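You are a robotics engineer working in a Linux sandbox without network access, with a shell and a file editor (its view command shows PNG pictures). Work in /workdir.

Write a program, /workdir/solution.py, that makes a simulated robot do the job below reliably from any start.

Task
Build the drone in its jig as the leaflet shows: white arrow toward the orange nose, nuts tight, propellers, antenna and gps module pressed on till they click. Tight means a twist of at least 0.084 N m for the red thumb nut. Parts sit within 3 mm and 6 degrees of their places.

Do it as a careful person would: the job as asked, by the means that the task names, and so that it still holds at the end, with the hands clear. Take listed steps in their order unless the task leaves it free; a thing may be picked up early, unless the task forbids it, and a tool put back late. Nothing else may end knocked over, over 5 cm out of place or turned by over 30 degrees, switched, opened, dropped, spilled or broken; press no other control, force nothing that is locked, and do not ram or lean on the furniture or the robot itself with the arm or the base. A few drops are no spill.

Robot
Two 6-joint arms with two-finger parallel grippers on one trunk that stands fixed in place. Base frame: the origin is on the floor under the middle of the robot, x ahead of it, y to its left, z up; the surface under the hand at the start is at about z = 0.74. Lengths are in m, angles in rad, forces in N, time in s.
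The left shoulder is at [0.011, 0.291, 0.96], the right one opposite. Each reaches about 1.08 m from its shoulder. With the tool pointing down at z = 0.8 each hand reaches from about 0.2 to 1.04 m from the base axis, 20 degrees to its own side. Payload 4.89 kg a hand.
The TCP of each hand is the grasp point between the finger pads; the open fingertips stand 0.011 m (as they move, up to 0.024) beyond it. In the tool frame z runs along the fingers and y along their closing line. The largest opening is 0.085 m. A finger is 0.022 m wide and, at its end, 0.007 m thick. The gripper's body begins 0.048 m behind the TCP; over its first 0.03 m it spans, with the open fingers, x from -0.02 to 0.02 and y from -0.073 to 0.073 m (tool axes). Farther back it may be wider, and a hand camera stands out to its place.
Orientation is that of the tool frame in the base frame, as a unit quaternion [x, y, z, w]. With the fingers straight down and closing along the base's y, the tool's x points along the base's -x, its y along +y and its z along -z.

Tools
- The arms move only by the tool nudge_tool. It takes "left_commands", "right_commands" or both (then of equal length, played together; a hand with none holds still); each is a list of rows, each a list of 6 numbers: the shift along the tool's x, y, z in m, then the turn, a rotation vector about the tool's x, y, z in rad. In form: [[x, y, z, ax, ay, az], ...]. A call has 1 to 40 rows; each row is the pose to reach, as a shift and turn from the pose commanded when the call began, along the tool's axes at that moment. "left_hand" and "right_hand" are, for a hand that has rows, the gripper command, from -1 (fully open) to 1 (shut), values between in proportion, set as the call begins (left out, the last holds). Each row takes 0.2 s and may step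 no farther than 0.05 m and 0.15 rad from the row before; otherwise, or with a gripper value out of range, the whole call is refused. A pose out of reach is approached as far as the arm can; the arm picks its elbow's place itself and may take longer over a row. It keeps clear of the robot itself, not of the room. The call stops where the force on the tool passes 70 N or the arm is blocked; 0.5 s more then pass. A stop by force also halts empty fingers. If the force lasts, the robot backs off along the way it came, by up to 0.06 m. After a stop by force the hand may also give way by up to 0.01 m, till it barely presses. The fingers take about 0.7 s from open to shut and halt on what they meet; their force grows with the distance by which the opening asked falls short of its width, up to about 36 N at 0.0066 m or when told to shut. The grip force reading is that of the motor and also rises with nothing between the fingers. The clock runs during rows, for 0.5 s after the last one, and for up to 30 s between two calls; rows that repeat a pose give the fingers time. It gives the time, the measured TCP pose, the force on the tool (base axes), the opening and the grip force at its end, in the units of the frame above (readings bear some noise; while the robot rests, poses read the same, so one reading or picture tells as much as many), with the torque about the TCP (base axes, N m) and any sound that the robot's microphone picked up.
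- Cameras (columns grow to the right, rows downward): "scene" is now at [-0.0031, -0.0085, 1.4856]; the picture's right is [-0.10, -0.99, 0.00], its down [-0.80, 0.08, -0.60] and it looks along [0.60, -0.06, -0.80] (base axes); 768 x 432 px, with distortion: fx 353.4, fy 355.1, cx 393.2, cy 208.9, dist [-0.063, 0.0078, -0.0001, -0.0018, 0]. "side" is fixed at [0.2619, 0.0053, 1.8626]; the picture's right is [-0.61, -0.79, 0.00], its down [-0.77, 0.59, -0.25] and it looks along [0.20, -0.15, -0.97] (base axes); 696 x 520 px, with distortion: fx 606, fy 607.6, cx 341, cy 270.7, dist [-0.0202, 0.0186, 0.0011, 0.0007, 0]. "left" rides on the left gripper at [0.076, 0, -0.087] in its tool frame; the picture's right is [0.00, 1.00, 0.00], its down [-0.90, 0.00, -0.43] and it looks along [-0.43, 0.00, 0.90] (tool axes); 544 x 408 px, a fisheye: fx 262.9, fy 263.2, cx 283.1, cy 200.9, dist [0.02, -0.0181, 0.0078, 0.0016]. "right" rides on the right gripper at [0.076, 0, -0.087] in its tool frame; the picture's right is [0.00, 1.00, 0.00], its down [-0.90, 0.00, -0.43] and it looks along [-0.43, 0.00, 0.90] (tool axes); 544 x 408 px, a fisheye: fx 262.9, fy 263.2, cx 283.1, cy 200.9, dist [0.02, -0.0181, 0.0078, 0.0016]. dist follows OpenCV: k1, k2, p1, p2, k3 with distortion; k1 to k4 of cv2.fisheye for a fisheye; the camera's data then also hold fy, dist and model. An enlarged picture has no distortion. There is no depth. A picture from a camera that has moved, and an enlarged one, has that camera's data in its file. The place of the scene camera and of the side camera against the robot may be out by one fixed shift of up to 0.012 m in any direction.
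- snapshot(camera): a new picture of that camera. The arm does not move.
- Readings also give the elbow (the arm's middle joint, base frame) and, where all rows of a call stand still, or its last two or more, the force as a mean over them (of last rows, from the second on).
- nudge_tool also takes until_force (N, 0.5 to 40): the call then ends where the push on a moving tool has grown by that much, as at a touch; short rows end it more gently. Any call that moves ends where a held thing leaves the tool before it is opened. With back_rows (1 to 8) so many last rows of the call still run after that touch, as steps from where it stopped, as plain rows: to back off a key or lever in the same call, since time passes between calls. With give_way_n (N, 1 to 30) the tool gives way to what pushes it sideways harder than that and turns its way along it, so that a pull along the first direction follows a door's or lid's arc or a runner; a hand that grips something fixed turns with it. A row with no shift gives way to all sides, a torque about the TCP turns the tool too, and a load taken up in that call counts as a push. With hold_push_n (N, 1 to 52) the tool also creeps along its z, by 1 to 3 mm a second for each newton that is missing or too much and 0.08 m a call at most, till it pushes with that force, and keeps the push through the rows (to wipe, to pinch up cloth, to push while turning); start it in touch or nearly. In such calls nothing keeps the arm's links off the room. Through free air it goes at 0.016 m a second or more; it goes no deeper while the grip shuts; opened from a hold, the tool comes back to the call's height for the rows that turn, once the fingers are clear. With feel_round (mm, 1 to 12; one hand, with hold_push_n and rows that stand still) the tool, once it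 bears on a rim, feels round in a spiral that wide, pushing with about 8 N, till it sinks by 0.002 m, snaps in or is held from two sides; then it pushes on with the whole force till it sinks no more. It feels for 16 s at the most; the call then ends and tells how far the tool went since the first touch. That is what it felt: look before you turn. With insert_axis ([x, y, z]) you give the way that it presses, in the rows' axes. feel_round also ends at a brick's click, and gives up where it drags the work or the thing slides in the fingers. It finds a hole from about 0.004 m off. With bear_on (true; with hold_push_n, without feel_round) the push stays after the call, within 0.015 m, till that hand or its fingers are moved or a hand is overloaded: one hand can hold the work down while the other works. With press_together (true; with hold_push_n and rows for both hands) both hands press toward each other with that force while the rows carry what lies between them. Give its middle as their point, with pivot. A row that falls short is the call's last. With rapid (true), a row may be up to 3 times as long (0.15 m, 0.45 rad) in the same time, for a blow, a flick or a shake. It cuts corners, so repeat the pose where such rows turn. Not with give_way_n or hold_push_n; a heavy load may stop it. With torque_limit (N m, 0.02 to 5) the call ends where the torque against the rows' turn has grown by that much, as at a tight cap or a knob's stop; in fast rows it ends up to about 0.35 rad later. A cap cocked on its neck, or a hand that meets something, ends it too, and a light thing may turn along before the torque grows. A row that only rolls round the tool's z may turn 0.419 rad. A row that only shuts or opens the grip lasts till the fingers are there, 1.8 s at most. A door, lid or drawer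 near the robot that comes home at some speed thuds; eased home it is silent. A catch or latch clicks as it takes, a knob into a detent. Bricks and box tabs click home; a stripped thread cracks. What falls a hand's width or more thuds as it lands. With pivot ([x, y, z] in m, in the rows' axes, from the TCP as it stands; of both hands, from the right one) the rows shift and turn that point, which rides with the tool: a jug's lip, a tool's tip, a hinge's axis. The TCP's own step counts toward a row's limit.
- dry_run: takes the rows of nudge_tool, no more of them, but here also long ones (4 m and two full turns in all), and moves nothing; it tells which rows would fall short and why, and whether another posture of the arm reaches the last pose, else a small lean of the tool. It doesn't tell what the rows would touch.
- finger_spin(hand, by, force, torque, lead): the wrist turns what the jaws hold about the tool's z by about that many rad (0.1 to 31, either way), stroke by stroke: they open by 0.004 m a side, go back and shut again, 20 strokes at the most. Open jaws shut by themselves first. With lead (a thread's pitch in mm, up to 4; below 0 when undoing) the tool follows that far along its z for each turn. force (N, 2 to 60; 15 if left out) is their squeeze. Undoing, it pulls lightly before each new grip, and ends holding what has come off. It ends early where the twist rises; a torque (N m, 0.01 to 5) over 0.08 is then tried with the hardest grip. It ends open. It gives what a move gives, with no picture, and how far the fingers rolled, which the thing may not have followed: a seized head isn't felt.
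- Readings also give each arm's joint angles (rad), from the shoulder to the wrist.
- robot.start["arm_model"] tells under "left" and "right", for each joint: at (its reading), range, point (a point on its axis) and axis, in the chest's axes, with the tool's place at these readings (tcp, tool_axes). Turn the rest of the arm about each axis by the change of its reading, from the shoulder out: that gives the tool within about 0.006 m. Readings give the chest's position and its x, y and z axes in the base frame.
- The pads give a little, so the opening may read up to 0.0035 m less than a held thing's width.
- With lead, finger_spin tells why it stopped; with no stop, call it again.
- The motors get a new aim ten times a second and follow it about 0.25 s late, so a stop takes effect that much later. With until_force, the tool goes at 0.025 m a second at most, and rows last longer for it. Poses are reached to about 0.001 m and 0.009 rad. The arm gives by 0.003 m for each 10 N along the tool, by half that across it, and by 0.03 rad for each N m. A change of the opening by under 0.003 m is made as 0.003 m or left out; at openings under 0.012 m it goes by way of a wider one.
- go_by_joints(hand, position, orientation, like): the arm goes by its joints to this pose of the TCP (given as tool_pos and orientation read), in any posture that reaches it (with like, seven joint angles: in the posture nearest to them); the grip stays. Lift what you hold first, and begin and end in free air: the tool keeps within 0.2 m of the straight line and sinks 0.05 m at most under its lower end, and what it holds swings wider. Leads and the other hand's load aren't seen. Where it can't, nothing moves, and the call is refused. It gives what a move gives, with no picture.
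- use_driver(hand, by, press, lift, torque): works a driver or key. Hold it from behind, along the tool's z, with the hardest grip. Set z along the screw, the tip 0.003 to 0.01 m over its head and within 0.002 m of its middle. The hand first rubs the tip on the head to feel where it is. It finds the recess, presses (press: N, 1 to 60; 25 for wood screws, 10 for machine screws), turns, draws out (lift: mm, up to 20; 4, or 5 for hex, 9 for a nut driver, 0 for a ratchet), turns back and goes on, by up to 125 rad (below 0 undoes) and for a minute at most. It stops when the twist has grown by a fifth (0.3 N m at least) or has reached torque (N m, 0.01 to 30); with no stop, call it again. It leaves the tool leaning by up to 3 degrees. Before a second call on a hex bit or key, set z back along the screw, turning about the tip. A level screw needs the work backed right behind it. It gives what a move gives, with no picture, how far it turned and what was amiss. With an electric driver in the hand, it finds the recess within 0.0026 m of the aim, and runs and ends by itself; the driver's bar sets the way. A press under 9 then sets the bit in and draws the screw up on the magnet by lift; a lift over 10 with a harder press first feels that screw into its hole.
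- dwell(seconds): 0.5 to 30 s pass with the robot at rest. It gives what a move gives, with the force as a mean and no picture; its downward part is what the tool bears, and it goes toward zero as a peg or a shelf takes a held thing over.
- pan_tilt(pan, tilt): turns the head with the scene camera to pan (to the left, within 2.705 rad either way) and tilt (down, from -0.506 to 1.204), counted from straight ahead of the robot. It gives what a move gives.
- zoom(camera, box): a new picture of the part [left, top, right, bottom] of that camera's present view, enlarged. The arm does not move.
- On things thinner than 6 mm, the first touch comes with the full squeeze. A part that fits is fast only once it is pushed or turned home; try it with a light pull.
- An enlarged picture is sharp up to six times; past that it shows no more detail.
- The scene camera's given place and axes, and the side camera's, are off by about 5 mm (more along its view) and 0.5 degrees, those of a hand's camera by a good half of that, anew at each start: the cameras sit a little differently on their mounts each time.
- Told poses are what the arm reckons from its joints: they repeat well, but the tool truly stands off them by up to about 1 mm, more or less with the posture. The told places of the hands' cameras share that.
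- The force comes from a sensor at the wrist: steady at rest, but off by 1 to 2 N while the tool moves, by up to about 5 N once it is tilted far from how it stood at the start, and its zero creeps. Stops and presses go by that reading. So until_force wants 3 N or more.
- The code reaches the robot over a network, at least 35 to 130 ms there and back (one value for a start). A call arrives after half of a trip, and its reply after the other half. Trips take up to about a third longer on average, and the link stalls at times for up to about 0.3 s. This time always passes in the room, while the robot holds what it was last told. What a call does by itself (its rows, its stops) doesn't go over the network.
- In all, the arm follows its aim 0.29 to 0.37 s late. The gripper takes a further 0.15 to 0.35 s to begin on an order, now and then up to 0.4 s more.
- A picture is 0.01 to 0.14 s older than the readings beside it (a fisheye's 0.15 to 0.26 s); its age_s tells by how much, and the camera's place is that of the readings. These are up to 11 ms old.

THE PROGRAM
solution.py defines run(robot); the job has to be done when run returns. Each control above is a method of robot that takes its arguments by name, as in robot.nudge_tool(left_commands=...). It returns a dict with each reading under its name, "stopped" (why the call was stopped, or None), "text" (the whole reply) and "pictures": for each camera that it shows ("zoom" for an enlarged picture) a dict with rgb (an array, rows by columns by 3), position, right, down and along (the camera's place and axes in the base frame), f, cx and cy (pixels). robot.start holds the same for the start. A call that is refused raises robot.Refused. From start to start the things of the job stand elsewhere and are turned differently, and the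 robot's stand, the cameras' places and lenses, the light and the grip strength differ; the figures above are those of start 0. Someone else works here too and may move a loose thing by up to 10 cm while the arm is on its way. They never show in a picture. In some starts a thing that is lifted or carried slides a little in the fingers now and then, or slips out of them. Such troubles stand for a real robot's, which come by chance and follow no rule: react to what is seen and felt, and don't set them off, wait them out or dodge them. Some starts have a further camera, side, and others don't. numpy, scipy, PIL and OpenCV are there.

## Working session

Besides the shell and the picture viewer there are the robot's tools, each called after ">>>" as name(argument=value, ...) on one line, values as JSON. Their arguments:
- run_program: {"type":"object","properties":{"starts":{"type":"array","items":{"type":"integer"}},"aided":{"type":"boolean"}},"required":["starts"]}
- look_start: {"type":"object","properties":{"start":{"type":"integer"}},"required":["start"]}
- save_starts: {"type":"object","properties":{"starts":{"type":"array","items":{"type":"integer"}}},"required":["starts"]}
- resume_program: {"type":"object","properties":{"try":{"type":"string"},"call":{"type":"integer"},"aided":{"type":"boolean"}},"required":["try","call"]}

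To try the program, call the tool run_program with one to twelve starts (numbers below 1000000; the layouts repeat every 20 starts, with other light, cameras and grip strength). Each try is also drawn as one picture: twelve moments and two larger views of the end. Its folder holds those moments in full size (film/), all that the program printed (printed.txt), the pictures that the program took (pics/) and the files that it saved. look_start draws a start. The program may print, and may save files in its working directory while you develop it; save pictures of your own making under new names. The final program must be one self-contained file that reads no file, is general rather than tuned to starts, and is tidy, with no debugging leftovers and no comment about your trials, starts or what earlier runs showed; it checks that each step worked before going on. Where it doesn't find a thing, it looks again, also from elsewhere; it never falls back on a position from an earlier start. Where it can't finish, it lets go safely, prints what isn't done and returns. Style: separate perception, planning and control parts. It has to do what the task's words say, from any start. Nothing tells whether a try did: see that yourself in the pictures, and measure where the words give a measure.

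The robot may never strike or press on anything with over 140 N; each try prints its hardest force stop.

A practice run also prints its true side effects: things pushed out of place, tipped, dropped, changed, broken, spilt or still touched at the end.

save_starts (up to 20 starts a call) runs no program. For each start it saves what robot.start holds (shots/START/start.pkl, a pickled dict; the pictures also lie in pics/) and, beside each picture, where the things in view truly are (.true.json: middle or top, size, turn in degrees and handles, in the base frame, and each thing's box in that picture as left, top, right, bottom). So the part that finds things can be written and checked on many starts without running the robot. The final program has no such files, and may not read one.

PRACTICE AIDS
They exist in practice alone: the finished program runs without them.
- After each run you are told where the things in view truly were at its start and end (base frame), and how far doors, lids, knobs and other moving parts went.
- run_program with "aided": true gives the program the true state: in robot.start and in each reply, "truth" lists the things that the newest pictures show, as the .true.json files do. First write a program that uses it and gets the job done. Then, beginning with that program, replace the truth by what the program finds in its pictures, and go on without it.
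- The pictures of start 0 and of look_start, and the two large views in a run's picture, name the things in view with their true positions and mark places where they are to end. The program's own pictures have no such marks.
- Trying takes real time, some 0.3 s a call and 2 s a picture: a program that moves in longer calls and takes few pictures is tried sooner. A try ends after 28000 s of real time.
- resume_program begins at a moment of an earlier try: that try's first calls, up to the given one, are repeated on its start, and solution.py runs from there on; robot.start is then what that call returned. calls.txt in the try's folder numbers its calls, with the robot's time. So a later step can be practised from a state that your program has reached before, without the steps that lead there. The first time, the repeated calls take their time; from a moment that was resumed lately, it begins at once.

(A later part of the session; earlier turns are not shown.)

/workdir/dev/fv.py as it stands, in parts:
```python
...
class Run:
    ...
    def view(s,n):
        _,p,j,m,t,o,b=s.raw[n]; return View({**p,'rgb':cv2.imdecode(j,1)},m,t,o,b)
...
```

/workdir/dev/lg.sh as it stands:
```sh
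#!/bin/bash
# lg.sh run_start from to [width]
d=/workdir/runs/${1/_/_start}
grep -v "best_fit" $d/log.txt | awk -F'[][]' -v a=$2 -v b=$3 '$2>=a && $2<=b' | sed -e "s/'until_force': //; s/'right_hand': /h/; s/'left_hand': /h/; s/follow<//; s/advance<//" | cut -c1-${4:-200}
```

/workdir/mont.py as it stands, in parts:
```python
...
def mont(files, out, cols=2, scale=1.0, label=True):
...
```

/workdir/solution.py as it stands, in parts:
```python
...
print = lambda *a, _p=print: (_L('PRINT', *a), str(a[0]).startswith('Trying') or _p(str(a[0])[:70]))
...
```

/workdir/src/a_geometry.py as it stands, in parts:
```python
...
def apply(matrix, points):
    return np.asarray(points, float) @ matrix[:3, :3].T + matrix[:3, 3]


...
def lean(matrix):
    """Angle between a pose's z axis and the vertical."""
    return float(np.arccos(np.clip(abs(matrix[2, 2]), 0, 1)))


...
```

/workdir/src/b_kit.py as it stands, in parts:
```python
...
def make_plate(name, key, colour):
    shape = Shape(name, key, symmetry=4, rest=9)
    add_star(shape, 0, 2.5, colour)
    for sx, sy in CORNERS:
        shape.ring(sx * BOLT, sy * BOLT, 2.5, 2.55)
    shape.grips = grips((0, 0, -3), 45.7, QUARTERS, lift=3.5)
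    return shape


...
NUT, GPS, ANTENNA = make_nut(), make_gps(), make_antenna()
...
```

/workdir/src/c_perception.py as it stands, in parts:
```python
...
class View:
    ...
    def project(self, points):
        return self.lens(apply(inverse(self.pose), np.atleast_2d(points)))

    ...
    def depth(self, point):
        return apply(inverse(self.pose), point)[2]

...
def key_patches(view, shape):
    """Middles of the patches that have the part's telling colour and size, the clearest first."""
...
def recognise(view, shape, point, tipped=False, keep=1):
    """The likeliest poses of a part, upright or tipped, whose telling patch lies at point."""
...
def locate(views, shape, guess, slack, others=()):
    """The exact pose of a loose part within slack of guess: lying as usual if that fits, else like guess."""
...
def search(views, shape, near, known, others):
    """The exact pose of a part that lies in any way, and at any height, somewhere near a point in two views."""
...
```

```bash
cd /workdir && cat > dev/nuts.py <<'E'
import re,glob,sys
for d in sorted(glob.glob(f'/workdir/runs/{sys.argv[1]}_*')):
    cur=None; out=[]
    for l in open(d+'/log.txt'):
        n=l.split(']')[0][1:]
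        if '===' in l:
            if cur: out.append(cur)
            cur=f'{n}:' if sys.argv[2] in l else None
        if cur is None: continue
        if 'follow<line_up' in l or ('follow<travel' in l and 'w12' in l): lean=re.search(r' l([\d.]+)\)',l)[1]
        if 'fit locate_held<' in l: cur+=' h'+re.search(r' s([\d.]+)',l)[1][1:]
        if 'follow<line_up' in l: cur+=f' L{lean}'
        if 'lower ' in l and 'gap' in l: cur+=' gap'+l.split()[-1]
        if 'feel_round<' in l: cur+=' ~'
        if 'roll<screw' in l and ('0.741' in l or 'push' in l): cur+=' '+re.search(r' w([\d.]+)',l)[1][:4].replace('12.','.')
        if 'fingers rolled' in l: cur+=' R'+l.split()[-1][:4]
        if 'press_home' in l and 'advance' in l: cur+=' P'
        if 'snap' in l: cur+='!'
        if 'fit mount<' in l: cur+=' z'+re.search(r'd\(\S+ \S+ (\S+)',l)[1]
        if 'MISHAP' in l: cur+=' <'+l.split('MISHAP')[1][:25].strip()+'>'
    print(d[-7:].split('t')[-1]); [print('   ',o) for o in out+([cur] if cur else [])]
E
python3 dev/nuts.py 017 "thumb nut" | grep -v "^    [0-9]*:$"
```

```text
1
    217: h.58 L3.6 h.88 gap2.7 .4 .4 .4 .4 .4 .4 .4 R3.54 R0.01 z-0.75
    250: h.70 L3.3 h.79 L3.4 gap2.0 .4 .4 .4 .4 .4 .4 .4 R2.63 R0.0 z-0.88
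    283: h.83 L0.1 gap3.3 .7 .4 .4 .4 .4 .4 .4 R2.46 R0.0 z-0.76
    314: h.85 L0.3 gap3.0 .4 .4 .4 .4 .4 .4 .4 R1.76 R0.0 z-0.80
10
    304: h.59 L3.4 h.81 L4.0 gap2.7 .4 .4 .4 .4 .4 .4 .4 R1.74 R0.0 z0.36
    337: h.65 L2.5 h.89 L2.5 gap4.8 h.90 ~ gap1.1 .4 .4 .4 .4 .4 .4 .4 R2.63 R0.0 z-0.21
    378: h.62 L3.1 h.83 gap5.6 h.82 L3.2 ~ gap1.3 .4 .4 .4 .4 .4 .4 .4 R1.81 R0.0 z-0.02
    417: h.79 gap8.2 h.74 L0.4 ~ gap3.0 .4 .4 .4 .4 .4 .4 .4 R1.74 R0.0 z0.58
11
    235: h.71 L0.4 gap2.8 13.2 .4 .4 .4 .4 .4 .4 R1.78 R0.0 z-0.55
    266: h.80 L0.2 gap2.3 .4 .4 .4 .4 .4 .4 .4 R3.21 R0.01 z0.01
    297: h.74 L0.3 gap3.4 13.2 .4 .4 .4 .4 .4 .4 R1.78 R0.0 z-0.36
    328: h.74 L0.2 gap3.5 .4 .4 .4 .4 .4 .4 .4 R1.78 R0.0 z-0.34
19
    305: h.58 L3.3 h.82 gap4.0 .8 .2 .5 .5 .5 .8 .5 R12.0 R0.68 R0.01 z-0.76
    339: h.57 L2.9 h.88 L3.4 gap4.7 h.83 ~ gap0.3 .5 .5 .5 .5 .5 .5 .5 R1.78 R0.01 z-0.65
    378: <the thumb nut has moved>
    390: h.55 L3.7 h.85 gap5.0 h.81 L3.8 ~ gap0.4 .5 .5 .5 .5 .5 .5 .5 R1.86 R0.01 z-0.35
    434: h.83 L0.0 gap6.5 h.83 gap2.8 13.1 .5 .5 .5 .5 .5 .5 R1.78 R0.0 z-0.49
2
    283: h.68 L3.3 h.83 gap1.8 .5 .5 .5 .5 .5 .8 .5 R1.78 R0.0 z-0.32
    315: h.83 L0.0 h.79 gap2.6 .5 .5 .5 .5 .5 .5 .5 R1.78 R0.01 z-0.05
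    347: h.86 L0.6 gap3.1 13.3 13.3 .8 .5 .5 .5 .5 R2.63 R0.01 z0.50
    379: h.80 L0.4 gap3.3 13.3 .5 .5 .5 .5 .5 .5 R1.78 R0.0 z-0.54
3
    262: h.64 L2.9 h.79 L2.7 gap2.2 .4 .4 .8 .8 .8 .8 .8 R1.74 R0.0 z-0.33
    295: h.77 L0.1 h.76 gap5.8 h.79 L0.1 gap3.3 .4 .4 .4 .4 .4 .4 .4 R1.74 R0.0 z0.02
    332: h.84 L0.2 gap3.2 13.2 .8 .4 .4 .4 .4 .4 R1.74 R0.0 z-0.34
    363: h.89 L0.1 gap6.4 h.91 L0.4 gap3.2 .4 .4 .4 .4 .4 .4 .4 R1.74 R0.0 z-0.53
4
    244: h.65 L1.6 h.80 gap4.1 .4 10.5 <finger_spin was refused:> <the right hand was stopp>
    276: h.64 L2.5 h.82 gap1.9 .4 .4 .4 .4 .4 .4 .4 R2.65 R0.01 z-0.03
    308: h.42 L3.1 h.76 gap1.0 .4 .4 .4 .4 .4 .4 .4 R2.88 R0.01 z-0.50
    340: h.57 L2.9 h.82 gap5.5 h.79 L2.9 ~ gap0.8 .4 .4 .4 .4 .4 .4 .4 R2.65 R0.01 z-0.22
    396: <the thumb nut isn't wher>
    408: <the left hand was stoppe>
    427: h.67 L2.7 h.73 L2.7 gap3.0 .4 .4 .4 .4 .4 .4 .4 R3.00 R0.01 z-0.60
5
    219: h.74 L0.3 h.75 gap3.1 .5 .5 .5 .5 .5 .5 .5 R2.98 R0.0 z-0.32
    251: h.84 L0.6 h.86 gap2.1 13.2 .5 .5 .5 .5 .5 .5 R3.89 R0.01 z-0.56
    285: h.70 L0.3 gap6.4 h.81 gap2.0 .5 .5 .5 .5 .5 .5 .5 R2.63 R0.01 z-0.77
    322: h.77 L0.1 gap3.7 .5 .5 .5 .5 .5 .5 .5 R3.00 R0.01 z-0.85
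7
    240: h.76 L0.5 h.74 gap6.1 h.75 L0.3 h.75 L0.9 ~ gap2.2 .3 .3 .3 .3 .3 .3 .3 R1.81 R0.01 z0.16
    282: h.69 L3.0 h.86 gap3.9 .3 .3 .3 .3 .3 .3 .3 R3.71 R0.01 z-1.40
    315: h.75 L0.1 gap2.5 13.2 13.2 .3 .3 .3 .3 .3 R1.81 R0.01 z-0.86
    346: h.79 L0.3 gap5.9 h.78 L0.4 gap2.8 .3 .3 .3 .3 .3 .3 .3 R2.77 R2.98 R0.0 z-1.24
8
    243: h.65 L2.5 h.80 L2.5 gap1.6 .5 .5 .5 .5 .5 .5 .5 R1.76 R0.01 z0.06
    277: h.70 L0.1 h.74 L0.5 gap2.5 .5 .5 .5 .5 .5 .5 .5 R4.76 R0.0 z0.00
    311: h.64 L3.8 h.82 gap2.2 .5 .5 .5 .5 .5 .5 .5 R1.85 R0.0 z-0.29
    345: h.75 L0.3 gap7.0 h.80 gap2.9 13.2 13.2 .5 .5 .5 .5 .5 R1.76 R0.0 z-0.51
```

```bash
cd /workdir && dev/lg.sh 017_10 99 108; dev/lg.sh 017_10 120 120;  dev/lg.sh 017_10 196 206; dev/lg.sh 017_3 116 122; cd dev; K=0.7 C=4 python3 fv.py 017_10 101 103 133 201 017_3 118 017_4 254 254:0 256
```

```text
[99] t160 l hover r12  -> (618.9,309.0,1047.9 y-179.9 l6.3) F[0.1, 0.0, 0.4] w34.4 
[100] t162 r hover r7  -> (845.0,-250.8,878.5 y180.0 l0.1) F[0.0, -0.5, 0.0] w85.2 
[102] t164 r travel r6 {h-0.311} -> (808.7,-250.7,796.9 y179.4 l0.2) F[0.0, -0.4, 0.1] w56.0 
[104] t166 r take r3  -> (808.1,-250.7,786.6 y179.4 l0.6) F[-0.4, -0.6, 0.5] w56.4 
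[105] t167 r take r2 {6} -> (808.8,-250.8,780.3 y179.4 l0.6) F[0.2, -0.2, 0.5] w56.0 
[106] t169 r set_fingers<take r1 {h1.0} -> (809.0,-250.6,784.6 y179.4 l0.4) F[0.1, -1.6, 9.2] w0.0 
[107] t172 r set_fingers<take r1 {h-0.311} -> (809.0,-250.9,784.5 y179.4 l0.4) F[0.3, -0.3, 0.5] w56.0 
[107] MISHAP the fingers missed the clamp plate
[107] PRINT Trying again: the fingers missed the clamp plate.
[108] t173 r free_hands r3  -> (808.4,-249.9,815.6 y179.4 l0.4) F[-0.4, -0.8, -0.5] w56.0 
[120] MISHAP the clamp plate has moved
[120] PRINT Trying again: the clamp plate has moved.
[196] === clamp plate right at (854.9,-190.2,759.0 y0.0 l0.0) cost 4.4 cpu 46 real 1048
[197] t313 l hover r4  -> (618.4,310.6,1051.0 y-180.0 l6.9) F[0.4, 0.0, 0.1] w85.2 
[198] t315 r hover r8  -> (890.7,-191.1,877.5 y180.0 l0.1) F[-0.5, 0.0, -0.3] w85.2 
[200] t317 r travel r6 {h-0.311} -> (869.6,-196.2,789.0 y172.2 l9.5) F[-0.7, 0.4, 0.3] w56.0 
[202] t319 r take r3  -> (867.2,-196.2,779.1 y172.6 l10.6) F[-1.1, 0.1, -0.1] w56.0 
[203] t320 r take r2 {6} -> (865.9,-195.8,772.1 y172.6 l10.6) F[-1.2, 0.1, 0.0] w56.0 
[204] t322 r set_fingers<take r1 {h1.0} -> (866.0,-195.9,772.4 y172.7 l10.6) F[-1.0, 0.0, -0.2] w46.0 
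[204]    plan right mount at [0.0, 0.0, -3.0] side 180 lean 0.0 lift 3.5 cost 4.0 item (862.7,-196.0,750.9 y-7.5 l10.4)
[205] t324 r bring r3  -> (865.7,-196.1,794.2 y172.7 l10.6) F[-1.0, -0.2, -0.6] w46.0 
[206] t327 r travel r15  -> (695.4,-69.2,831.4 y179.7 l0.4) F[-0.6, -0.3, 0.4] w46.0 
[117] t192 r travel r5 {h-0.311} -> (808.9,-250.5,796.9 y179.7 l0.2) F[-0.6, -0.4, -0.1] w55.5 
[119] t194 r take r3  -> (809.9,-250.7,786.5 y179.5 l0.4) F[-0.1, -0.1, 0.2] w55.5 
[120] t195 r take r2 {6} -> (809.9,-251.5,780.4 y179.5 l0.4) F[-0.2, -0.3, 0.3] w55.5 
[121] t197 r set_fingers<take r1 {h1.0} -> (810.9,-253.5,792.4 y179.8 l1.1) F[-4.3, -7.7, 22.5] w22.8 
[122] t199 r set_fingers<take r1 {h-0.311} -> (811.2,-252.0,798.9 y180.0 l2.4) F[-0.7, 0.4, -0.3] w56.4 
[122] MISHAP the fingers missed the clamp plate
[122] PRINT Trying again: the fingers missed the clamp plate.
```

View /tmp/a.png

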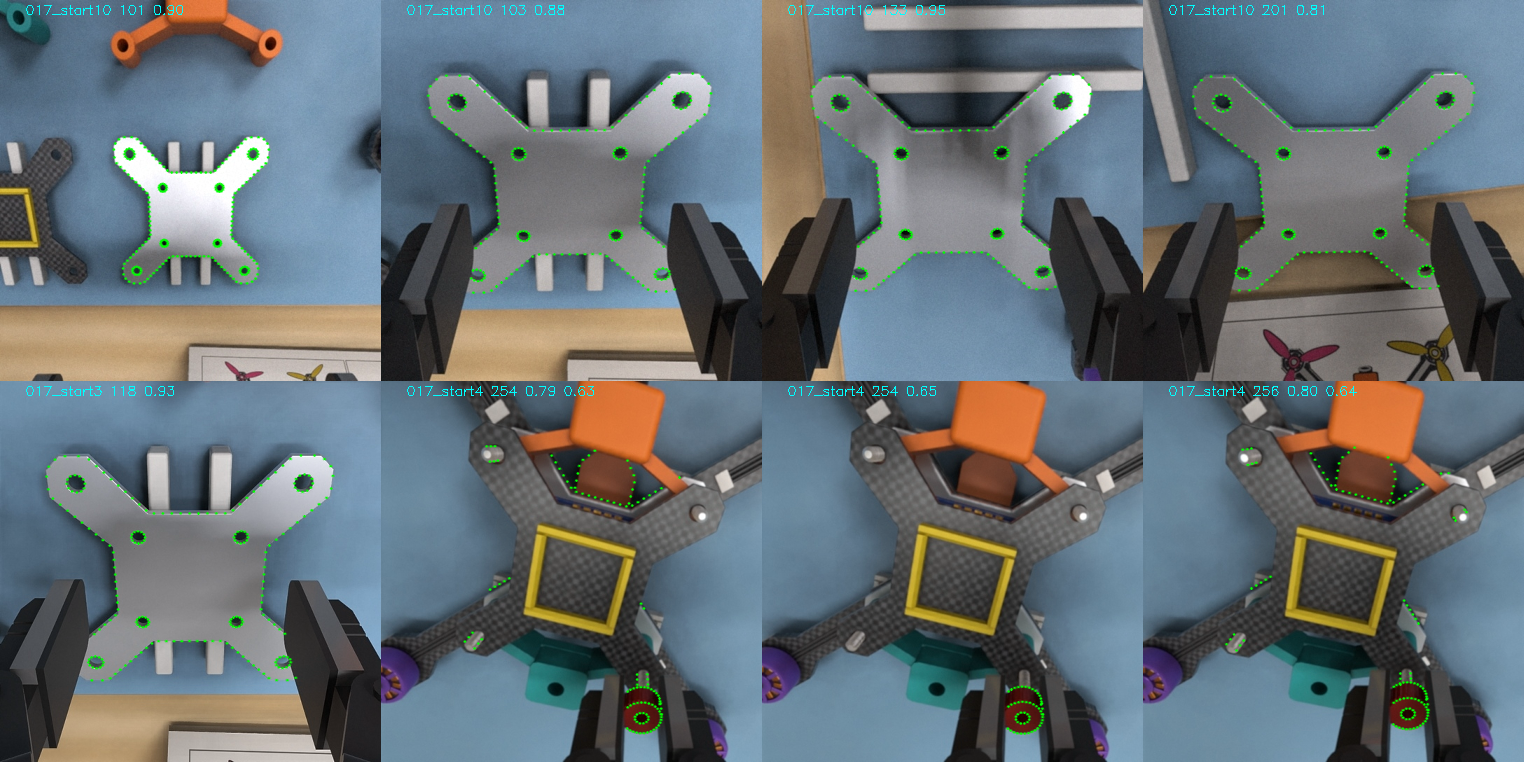

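```bash
cd /workdir && cat > dev/lifts.py <<'E'
import re,glob,sys,collections
c=collections.defaultdict(collections.Counter)
for d in sorted(glob.glob(f'/workdir/runs/{sys.argv[1]}_*')):
    for l in open(d+'/log.txt'):
        if '===' in l: name=re.search(r'=== (.*) (left|right)',l)[1]
        m=re.search(r'plan \w+ mount at \[(\S+), (\S+), (\S+)\] side \S+ lean (\S+) lift (\S+) cost (\S+)',l)
        if m: c[name][f"x{m[1]} l{m[4]} +{m[5]}"]+=1
for k,v in c.items(): print(k,dict(v))
E
python3 dev/lifts.py 017; grep -h "set_fingers<take r1 {'\w*': 1.0}" -B1 runs/017_start[1257]/log.txt | grep -A1 "w5[56]" | cut -c1-140
```

```text
motor arm {'x31.0 l0.0 +0.0': 29, 'x31.0 l-0.15 +0.0': 1, 'x61.4 l0.0 +0.0': 2, 'x20.0 l-0.3 +0.0': 1, 'x20.0 l0.0 +4.0': 2, 'x8.0 l0.0 +4.0': 1, 'x61.4 l-0.15 +4.6': 1, 'x31.0 l0.15 +4.6': 1, 'x31.0 l0.0 +4.0': 2, 'x61.4 l-0.3 +5.2': 1}
clamp plate {'x0.0 l0.0 +3.5': 4, 'x0.0 l0.0 +0.0': 5, 'x0.0 l0.15 +0.0': 1}
speed controller {'x0.0 l0.0 +0.0': 10}
flight controller {'x0.0 l0.0 +0.0': 11}
camera pod {'x25.0 l0.0 +0.0': 10}
tail mount {'x25.0 l0.0 +0.0': 8, 'x26.5 l0.15 +0.0': 2}
top plate {'x0.0 l0.0 +0.0': 10, 'x0.0 l0.0 +1.8': 1}
thumb nut {'x0.0 l0.0 +0.0': 41}
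gps module {'x0.0 l0.0 +0.0': 9}
antenna {'x0.0 l0.0 +0.0': 7, 'x0.0 l-1.0 +3.0': 1, 'x0.0 l0.15 +0.0': 2}
pink propeller {'x0.0 l0.15 +0.0': 2, 'x0.0 l0.0 +0.0': 16}
yellow propeller {'x0.0 l0.0 +0.0': 15, 'x0.0 l0.15 +0.0': 3}
[118] t183 r advance<take r2 {'until_force': 6} -> (909.1,-248.1,780.4 y179.9 l0.3) F[-0.1, 0.2, 0.9] w55.9 
[119] t185 r set_fingers<take r1 {'right_hand': 1.0} -> (909.4,-248.2,780.4 y179.9 l0.2) F[-0.5, -0.8, 0.3] w45.6 
--
[205] t311 r advance<take r3 {'until_force': 6} -> (909.4,-351.0,777.8 y-179.9 l0.2) F[-0.6, 0.6, 0.0] w55.9 
[206] t314 r set_fingers<take r1 {'right_hand': 1.0} -> (909.3,-351.0,777.9 y180.0 l0.2) F[-0.5, 0.1, 2.8] w45.9 
--
[156] t243 r advance<take r2 {'until_force': 6} -> (809.2,-99.0,780.4 y-179.9 l0.2) F[0.1, 0.1, -0.1] w56.0 
[157] t245 r set_fingers<take r1 {'right_hand': 1.0} -> (809.2,-99.0,780.5 y-179.9 l0.2) F[0.3, 0.0, 0.0] w45.5 
--
[271] t408 r advance<take r3 {'until_force': 6} -> (809.8,-201.3,777.2 y179.9 l0.1) F[-0.2, -0.1, -0.4] w56.0 
[272] t410 r set_fingers<take r1 {'right_hand': 1.0} -> (809.7,-201.3,777.4 y179.9 l0.1) F[-0.2, -0.2, -0.2] w46.1 
--
[114] t172 r advance<take r2 {'until_force': 6} -> (758.0,-102.0,776.1 y179.5 l0.2) F[-0.1, 0.2, 0.2] w55.9 
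[115] t174 r set_fingers<take r1 {'right_hand': 1.0} -> (758.1,-102.0,776.3 y179.5 l0.3) F[-0.3, 0.0, 0.4] w46.1 
--
[207] t302 r advance<take r3 {'until_force': 6} -> (759.0,-204.1,777.1 y179.8 l0.2) F[0.4, 0.1, 0.3] w55.9 
[208] t304 r set_fingers<take r1 {'right_hand': 1.0} -> (758.8,-204.0,777.4 y179.8 l0.0) F[-0.7, -0.8, 2.8] w46.1 
--
[113] t179 r advance<take r2 {'until_force': 6} -> (912.4,-151.4,776.1 y179.5 l0.4) F[0.0, 0.1, -0.3] w56.4 
[114] t181 r set_fingers<take r1 {'right_hand': 1.0} -> (912.4,-151.5,776.1 y179.5 l0.4) F[0.5, 0.1, 1.9] w45.9 
--
[223] t347 r advance<take r3 {'until_force': 6} -> (911.6,-254.2,775.7 y179.8 l0.1) F[0.2, 1.5, -0.3] w56.1 
[224] t349 r set_fingers<take r1 {'right_hand': 1.0} -> (911.6,-254.2,776.1 y179.8 l0.1) F[0.3, 1.4, -0.6] w45.9 
```

```bash
cd /workdir && sed -i 's/shape.grips = grips((0, 0, -3), 45.7, QUARTERS, lift=3.5)/shape.grips = grips((0, 0, -3), 45.7, QUARTERS, lift=1.5)/' src/b_kit.py; dev/lg.sh 017_11 359 381 170; cd dev; K=0.7 C=4 python3 fv.py 017_11 362p 362 364 376 378 380 394p 420p
```

```text
[359]    fit mount<fill_one thumb nut v[359] (711.7,-53.1,796.7 y29.9 l0.2) s0.97/70 d(-1.04 0.49 -0.34 | 0.1 -0.2 0.0)
[359] === gps module left at (846.7,488.1,750.0 y83.6 l0.0) cost 2.2 cpu 23 real 3870
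[360] t829 r hover r10  -> (664.1,-402.3,1047.3 y-179.7 l6.9) F[-0.2, 1.3, 0.0] w19.5 
[361] t832 l hover r7  -> (881.6,484.2,877.7 y173.5 l0.2) F[-0.2, 0.3, -0.4] w22.9 
[363] t833 l hover r3  -> (851.6,532.5,869.5 y173.5 l0.0) F[-0.2, 0.3, 0.3] w22.9 
[364] MISHAP the gps module isn't where it was seen
[364] PRINT Trying again: the gps module isn't where it was seen.
[365] t836 l free_hands r3  -> (851.5,532.6,905.1 y173.5 l0.0) F[-0.1, 0.3, -0.6] w22.9 
[366] t838 l hover r10 {h-1.0} -> (745.8,226.6,1089.1 y-179.7 l6.9) F[-0.7, 0.8, 0.5] w85.3 
[369] t840 l hover r5  -> (664.2,358.4,1049.4 y179.8 l7.0) F[-0.1, 0.6, -0.1] w85.3 
[370] t842 r hover r7 {h-1.0} -> (744.2,-272.5,1090.2 y179.5 l6.9) F[0.2, 0.3, -0.1] w85.3 
[372] === gps module left at (847.5,487.2,750.0 y92.2 l0.0) cost 2.2 cpu 25 real 3914
[373] t846 r hover r5  -> (664.6,-402.4,1050.4 y-179.8 l6.9) F[0.6, 0.9, 0.8] w85.3 
[374] t848 l hover r7  -> (881.7,489.0,876.6 y-177.6 l0.5) F[-0.8, 0.2, 0.0] w85.3 
[376] t850 l hover r3  -> (846.2,531.3,869.9 y-177.7 l0.2) F[-0.1, 0.2, -0.2] w85.3 
[378] t854 l travel r11 {h0.176} -> (839.3,538.1,877.6 y-35.7 l15.3) F[0.4, -0.5, -0.4] w35.3 
[379] t856 l travel r4 {h0.176} -> (837.9,539.3,878.6 y-4.0 l18.4) F[0.2, -1.0, -0.7] w35.3 
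[380] MISHAP the gps module has moved
[380] PRINT Trying again: the gps module has moved.
[381] t857 l free_hands r3  -> (847.6,542.8,911.3 y-4.0 l18.4) F[-0.2, -0.5, -1.0] w35.3 Traceback (most recent call last):
  File "/workdir/dev/fv.py", line 29, in <module>
    v=R.view(n); im=cv2.resize(v.rgb[...,::-1],None,fx=k,fy=k,interpolation=cv2.INTER_CUBIC).copy()
  File "/workdir/dev/fv.py", line 18, in view
    _,p,j,m,t,o,b=s.raw[n]; return View({**p,'rgb':cv2.imdecode(j,1)},m,t,o,b)
                  ~~~~~^^^
KeyError: 376
```

View /tmp/a.png

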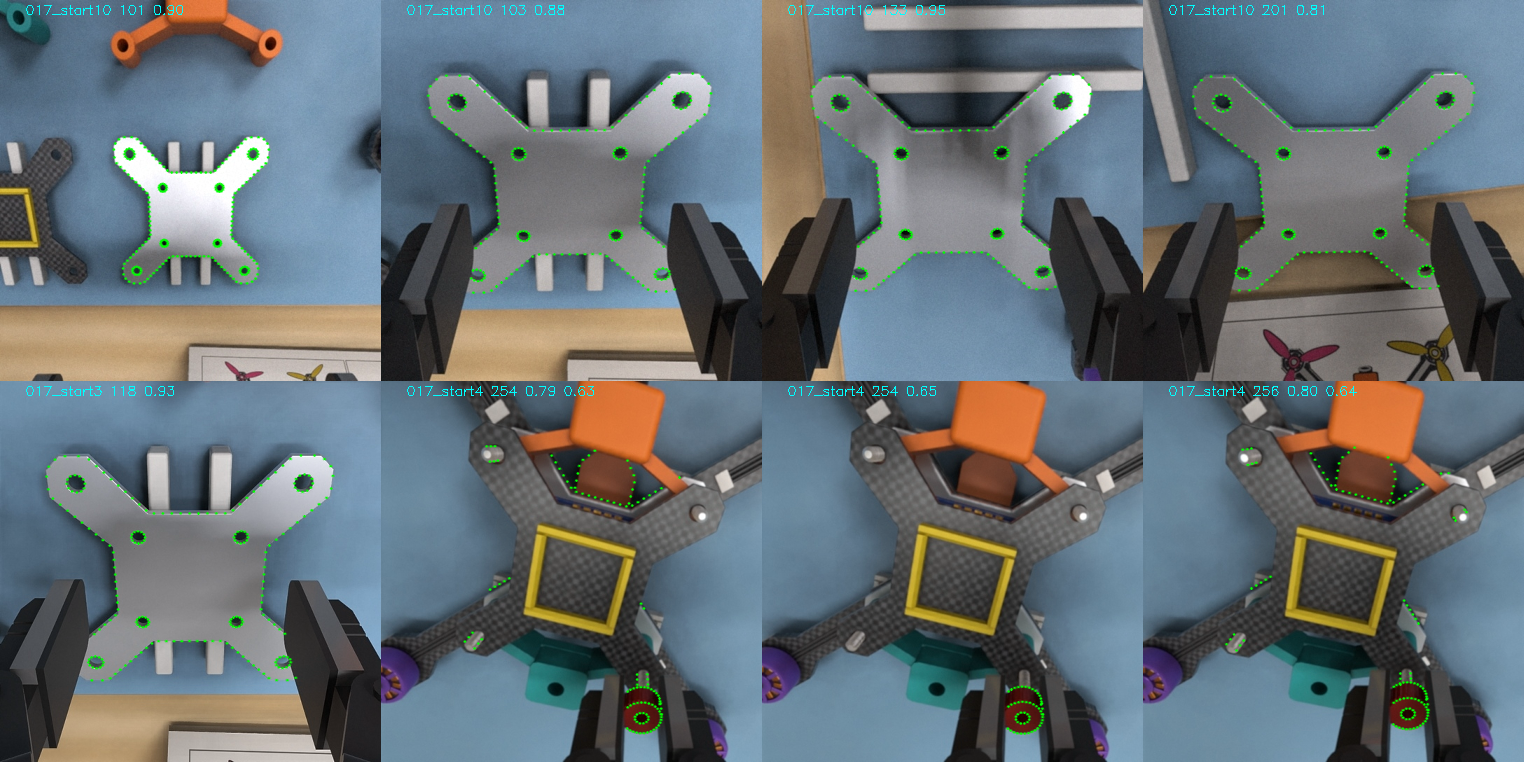

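```bash
cd /workdir && grep "=== gps" runs/017_start11/log.txt | cut -c1-80; cd dev; K=0.7 C=4 python3 fv.py 017_11 362 377 380 371p 372p 392 405 418
```

```text
[359] === gps module left at (846.7,488.1,750.0 y83.6 l0.0) cost 2.2 cpu 23 real
[372] === gps module left at (847.5,487.2,750.0 y92.2 l0.0) cost 2.2 cpu 25 real
[389] === gps module left at (844.7,487.2,750.0 y83.6 l0.0) cost 2.2 cpu 28 real
[402] === gps module left at (849.2,487.7,750.0 y77.2 l0.0) cost 2.3 cpu 31 real
[415] === gps module left at (846.6,487.1,750.0 y14.3 l0.0) cost 2.1 cpu 34 real
[428] === gps module left at (847.2,486.7,750.0 y11.5 l0.0) cost 2.1 cpu 37 real
[441] === gps module left at (844.9,486.7,750.0 y10.7 l0.0) cost 2.1 cpu 40 real
[454] === gps module left at (849.0,487.6,750.0 y17.2 l0.0) cost 2.1 cpu 43 real
[467] === gps module left at (847.4,486.8,750.0 y5.7 l0.0) cost 2.1 cpu 46 real 
[483] === gps module left at (847.0,487.0,750.0 y92.2 l0.0) cost 2.2 cpu 49 real
```

View /tmp/a.png

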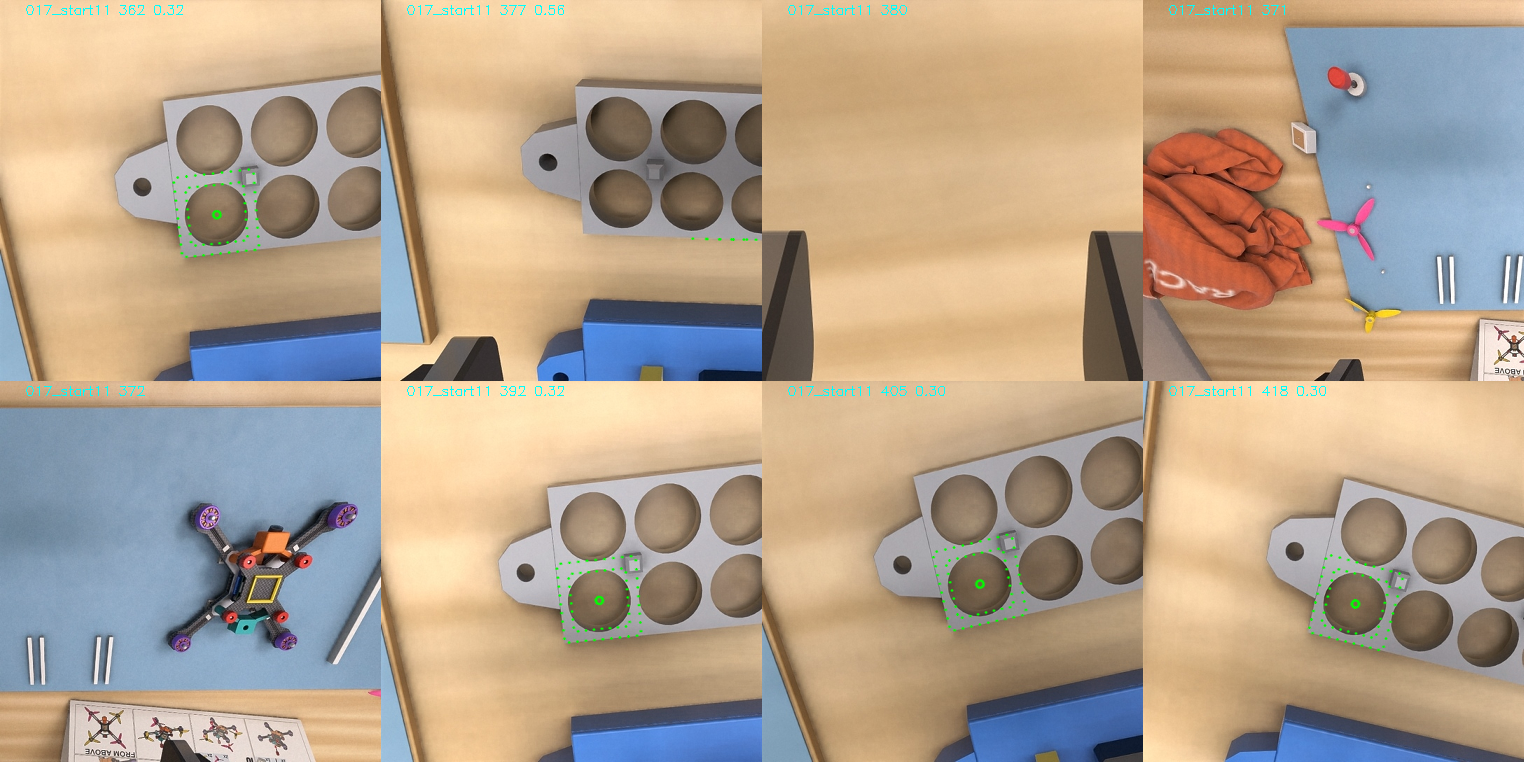

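```bash
cd /workdir/dev && cat > gps2.py <<'E'
from fv import *
import sys
R=Run(sys.argv[1]); ims=[]
for n in map(int,sys.argv[2:]):
    v=R.view(n)
    for k,p in enumerate(key_patches(v,GPS)[:30]):
        u=recognise(v,GPS,p)[0]; t=recognise(v,GPS,p,True)
        t=t[0] if t else (0,u[1])
        if max(u[0],t[0])>0.3:
            fu=locate([v],GPS,u[1],3); ft=locate([v],GPS,t[1],3)
            print(n,k,p[:2].round(),f'up {u[0]:.2f} s{fu.support:.2f}/{fu.seen} tip {t[0]:.2f} l{np.degrees(lean(t[1])):.0f} s{ft.support:.2f}/{ft.seen}',apply(t[1],GPS.key_point).round())
E
python3 gps2.py 017_11 367 368 371 372 3 4 7 8
```

```text
367 0 [984.  63.] up 0.18 s0.00/0 tip 0.78 l60 s0.39/57 [998.  51. 762.]
367 2 [1065. -338.] up 0.25 s0.00/0 tip 0.92 l51 s0.17/72 [1052. -344.  762.]
367 3 [ 965. -249.] up 0.21 s0.00/0 tip 0.36 l52 s0.26/19 [ 985. -265.  762.]
367 4 [971. -34.] up 0.18 s0.00/0 tip 0.52 l56 s0.56/18 [981. -30. 762.]
367 5 [611. 155.] up 0.13 s0.00/0 tip 0.49 l78 s0.86/74 [618. 153. 762.]
367 7 [ 838. -194.] up 0.19 s0.00/0 tip 0.87 l74 s0.78/18 [ 839. -181.  762.]
367 8 [1065.   65.] up 0.30 s0.25/32 tip 0.96 l69 s0.89/18 [1056.   76.  762.]
367 9 [737. 155.] up 0.13 s0.00/0 tip 0.41 l71 s0.86/74 [733. 152. 762.]
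367 10 [782. 155.] up 0.14 s0.00/0 tip 0.47 l83 s0.98/50 [779. 153. 762.]
367 11 [837. 154.] up 0.13 s0.00/0 tip 0.38 l74 s0.92/74 [846. 151. 762.]
367 12 [ 945. -192.] up 0.26 s0.50/76 tip 0.56 l46 s0.63/19 [ 952. -204.  762.]
367 13 [1065. -163.] up 0.23 s0.00/0 tip 0.91 l57 s0.23/30 [1060. -159.  762.]
367 14 [784.  12.] up 0.09 s0.00/0 tip 0.37 l69 s0.75/16 [778.  16. 762.]
367 15 [913. 288.] up 0.17 s0.00/0 tip 0.74 l69 s1.00/16 [905. 295. 762.]
367 16 [709.  15.] up 0.15 s0.00/0 tip 0.32 l56 s0.62/76 [714.  10. 762.]
367 17 [575. 220.] up 0.21 s0.00/0 tip 0.76 l86 s1.00/17 [578. 199. 762.]
367 18 [911. 244.] up 0.33 s0.21/76 tip 0.45 l48 s0.88/74 [911. 254. 762.]
367 19 [575.  17.] up 0.20 s0.00/0 tip 0.65 l77 s0.49/74 [576.   8. 762.]
367 20 [574. -20.] up 0.20 s0.00/0 tip 0.65 l77 s0.49/74 [576.   8. 762.]
367 22 [574. 286.] up 0.30 s0.17/48 tip 0.56 l80 s0.69/58 [576. 271. 762.]
367 23 [575. 104.] up 0.20 s0.00/0 tip 0.64 l83 s1.00/26 [577.  78. 762.]
367 24 [575.  75.] up 0.21 s0.00/0 tip 0.62 l77 s0.57/69 [576.  76. 762.]
367 25 [ 575. -100.] up 0.25 s0.00/0 tip 0.34 l46 s0.07/46 [566. -91. 762.]
368 0 [1066.  529.] up 0.28 s0.48/67 tip 1.00 l66 s0.53/19 [1058.  514.  762.]
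368 1 [1066.  708.] up 0.26 s0.43/67 tip 0.58 l43 s0.91/34 [1057.  694.  762.]
368 2 [1066.  855.] up 0.25 s0.46/37 tip 0.98 l62 s1.00/19 [1059.  825.  762.]
368 3 [871. 625.] up 0.20 s0.00/0 tip 0.63 l71 s0.61/18 [859. 624. 762.]
368 4 [829. 627.] up 0.23 s0.00/0 tip 0.58 l58 s0.58/19 [833. 633. 762.]
368 5 [770. 151.] up 0.13 s0.00/0 tip 0.65 l85 s0.92/13 [773. 155. 762.]
368 7 [836. 471.] up 0.57 s0.54/76 tip 0.60 l21 s0.54/76 [848. 484. 762.]
368 8 [822. 680.] up 0.28 s0.71/73 tip 0.55 l69 s0.98/57 [824. 680. 762.]
368 9 [904. 759.] up 0.24 s0.00/0 tip 0.47 l46 s0.50/14 [918. 756. 762.]
368 10 [833. 576.] up 0.51 s0.50/76 tip 0.52 l41 s0.57/76 [823. 561. 762.]
368 11 [974. 519.] up 0.28 s0.49/76 tip 0.69 l54 s0.96/26 [983. 534. 762.]
368 13 [1055.  617.] up 0.23 s0.00/0 tip 0.50 l46 s0.98/58 [1057.  608.  762.]
368 17 [836. 524.] up 0.57 s0.54/76 tip 0.58 l24 s0.51/76 [846. 532. 762.]
368 19 [722. 419.] up 0.29 s0.14/76 tip 0.58 l66 s0.86/74 [745. 409. 762.]
368 21 [722. 435.] up 0.28 s0.14/76 tip 0.33 l44 s0.17/76 [710. 422. 762.]
368 25 [908. 343.] up 0.32 s0.20/76 tip 0.53 l54 s1.00/42 [911. 341. 762.]
368 26 [911. 401.] up 0.30 s0.21/76 tip 0.48 l52 s0.97/74 [912. 396. 762.]
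368 27 [574. 286.] up 0.21 s0.00/0 tip 0.84 l89 s1.00/16 [578. 271. 762.]
368 28 [779. 416.] up 0.35 s0.13/76 tip 0.82 l82 s0.58/19 [758. 404. 762.]
368 29 [578. 405.] up 0.28 s0.13/76 tip 0.89 l80 s0.75/16 [596. 405. 762.]
371 0 [ 671. -457.] up 0.47 s0.39/76 tip 0.80 l35 s0.91/76 [ 669. -466.  762.]
371 2 [ 957. -234.] up 0.20 s0.00/0 tip 0.37 l80 s0.46/76 [ 940. -240.  762.]
371 3 [1066. -238.] up 0.27 s0.42/48 tip 0.93 l56 s0.68/59 [1061. -235.  762.]
371 4 [ 835. -189.] up 0.15 s0.00/0 tip 0.30 l77 s1.00/5 [ 837. -189.  762.]
371 6 [1059. -800.] up 0.13 s0.00/0 tip 0.47 l46 s0.00/53 [1052. -805.  762.]
371 8 [1025. -170.] up 0.22 s0.00/0 tip 0.33 l50 s0.41/58 [1024. -179.  762.]
371 9 [ 858. -707.] up 0.20 s0.00/0 tip 0.30 l23 s0.62/42 [ 848. -708.  762.]
371 10 [ 578. -449.] up 0.25 s0.00/0 tip 0.52 l77 s1.00/16 [ 587. -449.  762.]
371 11 [ 575. -214.] up 0.36 s0.28/40 tip 0.59 l77 s0.50/42 [ 576. -228.  762.]
371 12 [ 870. -679.] up 0.15 s0.00/0 tip 0.34 l46 s0.96/26 [ 865. -683.  762.]
371 14 [ 875. -655.] up 0.16 s0.00/0 tip 0.37 l48 s0.90/42 [ 878. -646.  762.]
372 0 [975. -36.] up 0.17 s0.00/0 tip 0.54 l69 s0.61/18 [977. -45. 762.]
372 2 [1071.  197.] up 0.26 s0.07/56 tip 0.95 l46 s0.08/26 [1070.  197.  762.]
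372 3 [995. 149.] up 0.19 s0.00/0 tip 0.56 l52 s0.61/18 [986. 136. 762.]
372 4 [755. 160.] up 0.19 s0.00/0 tip 0.83 l57 s0.81/16 [760. 152. 762.]
372 6 [1066. -234.] up 0.29 s0.38/50 tip 0.94 l56 s0.41/56 [1061. -235.  762.]
372 7 [985.  68.] up 0.18 s0.00/0 tip 0.31 l46 s0.33/76 [985.  58. 762.]
372 8 [1068.  -98.] up 0.34 s0.33/49 tip 0.92 l57 s1.00/3 [1062.  -93.  762.]
372 12 [842. 154.] up 0.20 s0.00/0 tip 0.75 l72 s0.86/14 [849. 147. 762.]
372 13 [1037.   11.] up 0.25 s0.52/63 tip 0.61 l60 s0.83/18 [1042.    7.  762.]
372 15 [ 572. -135.] up 0.29 s0.25/51 tip 0.30 l55 s0.25/65 [ 565. -151.  762.]
372 16 [772. -39.] up 0.10 s0.00/0 tip 0.35 l57 s0.61/76 [777. -42. 762.]
372 17 [ 571. -103.] up 0.27 s0.24/50 tip 0.60 l77 s0.49/74 [576. -68. 762.]
372 19 [673. -86.] up 0.07 s0.00/0 tip 0.86 l86 s0.83/18 [683. -82. 762.]
372 20 [912. 229.] up 0.32 s0.25/76 tip 0.52 l52 s0.98/42 [911. 221. 762.]
372 22 [ 575. -164.] up 0.28 s0.24/51 tip 0.63 l89 s0.61/62 [ 579. -175.  762.]
372 23 [575. -24.] up 0.26 s0.26/50 tip 0.67 l77 s0.49/74 [576. -39. 762.]
372 24 [ 576. -219.] up 0.19 s0.24/51 tip 0.55 l80 s0.74/47 [ 576. -201.  762.]
3 0 [ 855. -191.] up 0.21 s0.00/0 tip 0.46 l58 s0.79/19 [ 855. -205.  762.]
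3 1 [993. 150.] up 0.21 s0.00/0 tip 0.32 l44 s0.59/74 [991. 140. 762.]
3 2 [980.  62.] up 0.20 s0.00/0 tip 0.77 l61 s0.37/19 [996.  78. 762.]
3 3 [1057. -326.] up 0.25 s0.00/0 tip 0.71 l46 s0.69/26 [1044. -329.  762.]
3 4 [ 961. -239.] up 0.21 s0.00/0 tip 0.42 l53 s0.38/13 [ 945. -227.  762.]
3 5 [970. -33.] up 0.17 s0.00/0 tip 0.88 l50 s0.26/76 [977. -25. 762.]
3 6 [ 958. -130.] up 0.16 s0.00/0 tip 0.37 l68 s0.30/76 [ 955. -108.  762.]
3 7 [1057.   60.] up 0.30 s0.24/37 tip 0.72 l74 s0.22/9 [1045.   55.  762.]
3 8 [645. 158.] up 0.14 s0.00/0 tip 0.52 l79 s0.86/74 [646. 155. 762.]
3 9 [839. 157.] up 0.15 s0.00/0 tip 0.37 l71 s1.00/74 [843. 154. 762.]
3 11 [759. 157.] up 0.13 s0.00/0 tip 0.40 l71 s0.86/74 [736. 154. 762.]
3 12 [794. 157.] up 0.13 s0.00/0 tip 0.41 l73 s1.00/74 [798. 154. 762.]
3 14 [ 944. -184.] up 0.26 s0.55/76 tip 0.61 l46 s0.55/76 [ 938. -175.  762.]
3 15 [1057. -162.] up 0.23 s0.00/0 tip 0.50 l46 s0.00/31 [1059. -172.  762.]
3 17 [720. 192.] up 0.08 s0.00/0 tip 0.39 l86 s0.93/61 [717. 183. 762.]
3 18 [ 894. -289.] up 0.16 s0.00/0 tip 0.58 l47 s0.50/16 [ 894. -277.  762.]
3 21 [576. 284.] up 0.30 s0.13/54 tip 0.95 l89 s1.00/16 [580. 269. 762.]
3 22 [577. 108.] up 0.14 s0.00/0 tip 0.65 l80 s0.64/50 [578.  92. 762.]
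3 23 [576. 218.] up 0.21 s0.00/0 tip 0.83 l86 s1.00/16 [580. 242. 762.]
3 25 [576. 259.] up 0.30 s0.14/56 tip 0.95 l89 s1.00/16 [580. 269. 762.]
3 26 [708.  22.] up 0.11 s0.00/0 tip 0.62 l80 s0.68/19 [714.  30. 762.]
3 27 [908. 247.] up 0.33 s0.16/76 tip 0.73 l68 s1.00/16 [904. 251. 762.]
3 29 [577. -11.] up 0.19 s0.00/0 tip 0.63 l77 s0.49/74 [578. -28. 762.]
4 0 [1058.  523.] up 0.25 s0.00/0 tip 0.64 l46 s0.56/9 [1050.  531.  762.]
4 1 [1058.  836.] up 0.18 s0.00/0 tip 0.56 l46 s0.65/17 [1058.  826.  762.]
4 2 [1058.  701.] up 0.22 s0.00/0 tip 0.74 l46 s0.94/36 [1049.  687.  762.]
4 3 [1058.  743.] up 0.24 s0.00/0 tip 0.69 l46 s0.80/25 [1049.  729.  762.]
4 4 [870. 622.] up 0.20 s0.00/0 tip 0.73 l56 s0.67/18 [858. 623. 762.]
4 5 [989. 148.] up 0.23 s0.00/0 tip 0.30 l46 s0.43/76 [991. 141. 762.]
4 6 [826. 622.] up 0.22 s0.00/0 tip 0.55 l63 s0.94/18 [830. 628. 762.]
4 7 [744. 151.] up 0.13 s0.00/0 tip 0.90 l82 s0.29/58 [728. 159. 762.]
4 8 [821. 675.] up 0.22 s0.00/0 tip 0.35 l46 s0.76/33 [819. 671. 762.]
4 9 [837. 469.] up 0.57 s0.42/76 tip 0.61 l23 s0.47/76 [846. 481. 762.]
4 10 [1058.  619.] up 0.22 s0.00/0 tip 0.57 l46 s1.00/20 [1045.  606.  762.]
4 14 [722. 430.] up 0.36 s0.17/76 tip 0.36 l39 s0.20/76 [700. 420. 762.]
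4 15 [780. 444.] up 0.21 s0.42/76 tip 0.37 l24 s0.13/76 [794. 419. 762.]
4 16 [832. 573.] up 0.36 s0.36/76 tip 0.50 l51 s0.58/76 [821. 558. 762.]
4 17 [900. 744.] up 0.28 s0.64/47 tip 0.35 l63 s0.75/12 [909. 735. 762.]
4 20 [971. 516.] up 0.28 s0.50/76 tip 0.82 l66 s0.89/19 [976. 531. 762.]
4 21 [839. 156.] up 0.15 s0.00/0 tip 0.45 l77 s0.96/74 [843. 154. 762.]
4 26 [911. 400.] up 0.20 s0.00/0 tip 0.55 l46 s1.00/74 [909. 390. 762.]
4 27 [672. 159.] up 0.13 s0.00/0 tip 0.83 l88 s0.37/27 [668. 161. 762.]
4 28 [837. 521.] up 0.57 s0.50/76 tip 0.59 l23 s0.54/76 [846. 529. 762.]
4 29 [905. 345.] up 0.32 s0.25/76 tip 0.53 l54 s0.93/74 [908. 344. 762.]
7 0 [ 670. -457.] up 0.40 s0.45/76 tip 0.73 l38 s0.66/76 [ 668. -466.  762.]
7 4 [1059. -241.] up 0.26 s0.52/31 tip 0.60 l54 s0.50/2 [1053. -238.  762.]
7 6 [1053. -802.] up 0.16 s0.00/0 tip 0.60 l56 s0.00/60 [1041. -806.  762.]
7 11 [1024. -173.] up 0.22 s0.00/0 tip 0.80 l66 s0.79/48 [1034. -183.  762.]
7 13 [ 574. -221.] up 0.31 s0.19/42 tip 0.68 l77 s0.43/42 [ 574. -230.  762.]
7 14 [ 634. -302.] up 0.08 s0.00/0 tip 0.49 l86 s0.64/42 [ 634. -311.  762.]
7 15 [ 575. -450.] up 0.27 s0.12/76 tip 0.68 l83 s0.63/19 [ 589. -449.  762.]
7 16 [ 908. -358.] up 0.31 s0.18/76 tip 0.45 l49 s1.00/74 [ 908. -361.  762.]
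7 17 [ 576. -295.] up 0.18 s0.00/0 tip 0.58 l77 s0.43/42 [ 574. -316.  762.]
7 18 [ 857. -708.] up 0.18 s0.00/0 tip 0.33 l46 s0.00/0 [ 848. -703.  762.]
7 21 [ 823. -454.] up 0.28 s0.17/76 tip 0.47 l57 s1.00/74 [ 823. -455.  762.]
7 22 [ 572. -408.] up 0.20 s0.00/0 tip 0.58 l77 s0.49/74 [ 574. -422.  762.]
7 23 [ 735. -454.] up 0.27 s0.13/76 tip 0.74 l86 s0.63/19 [ 728. -449.  762.]
8 1 [971. -39.] up 0.17 s0.00/0 tip 0.43 l75 s0.36/76 [974. -48. 762.]
8 2 [ 963. -235.] up 0.21 s0.00/0 tip 0.44 l82 s0.41/76 [ 953. -230.  762.]
8 3 [1063.  190.] up 0.26 s0.12/64 tip 0.71 l46 s0.00/52 [1054.  176.  762.]
8 4 [754. 157.] up 0.19 s0.00/0 tip 0.77 l63 s0.69/13 [757. 147. 762.]
8 7 [1059. -237.] up 0.28 s0.47/34 tip 0.63 l54 s0.35/51 [1053. -239.  762.]
8 8 [981.  63.] up 0.16 s0.00/0 tip 0.34 l46 s0.33/76 [979.  55. 762.]
8 9 [1060. -102.] up 0.31 s0.19/37 tip 0.95 l57 s0.03/29 [1055.  -99.  762.]
8 12 [839. 152.] up 0.18 s0.00/0 tip 0.68 l56 s0.63/19 [829. 149. 762.]
8 15 [ 565. -107.] up 0.23 s0.00/0 tip 0.61 l77 s0.49/74 [574. -88. 762.]
8 16 [ 567. -136.] up 0.23 s0.00/0 tip 0.63 l80 s0.71/51 [ 574. -176.  762.]
8 18 [908. 210.] up 0.31 s0.18/76 tip 0.47 l50 s1.00/43 [908. 207. 762.]
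8 25 [ 574. -242.] up 0.18 s0.00/0 tip 0.46 l77 s0.49/74 [ 574. -219.  762.]
```

```bash
cd /workdir/dev && grep -h "=== gps" ../runs/017_start{5,10,3}/log.txt | cut -c1-70; cat > crop.py <<'E'
from fv import *
import sys
# crop.py run n x y z halfmm ...
ims=[]; a=sys.argv[1:]
while a:
    R=Run(a[0]); v=R.view(int(a[1])); p=np.array(list(map(float,a[2:5]))); h=float(a[5])*v.focal[0]/v.depth(p); c=v.project(p)[0]; a=a[6:]
    k=200/h; M=np.array([[k,0,200-k*c[0]],[0,k,200-k*c[1]]]); ims.append(cv2.warpAffine(v.rgb[...,::-1],M,(400,400),flags=cv2.INTER_CUBIC))
mont(ims,'/tmp/a.png',min(4,len(ims)),label=False)
E
grep -h "gps module v" ../runs/017_start5/log.txt | cut -c1-100 | awk '{print $1,$3,$6,$7}' | uniq -w5
```

```text
[354] === gps module right at (830.6,-249.8,750.0 y72.1 l0.0) cost 2.7
[453] === gps module right at (596.5,-522.7,750.0 y79.3 l0.0) cost 2.4
[399] === gps module right at (600.5,-389.8,750.0 y24.3 l0.0) cost 2.0
[356] best_fit<locate v[356] (836.3,-251.2,740.4
[358] best_fit<locate v[356, 358]
[366] locate_held<line_up v[366] (642.6,76.9,805.1
[371] locate_held<line_up v[371] (643.4,78.0,804.9
[378] mount<fill_one v[378] (642.8,78.1,796.5
```

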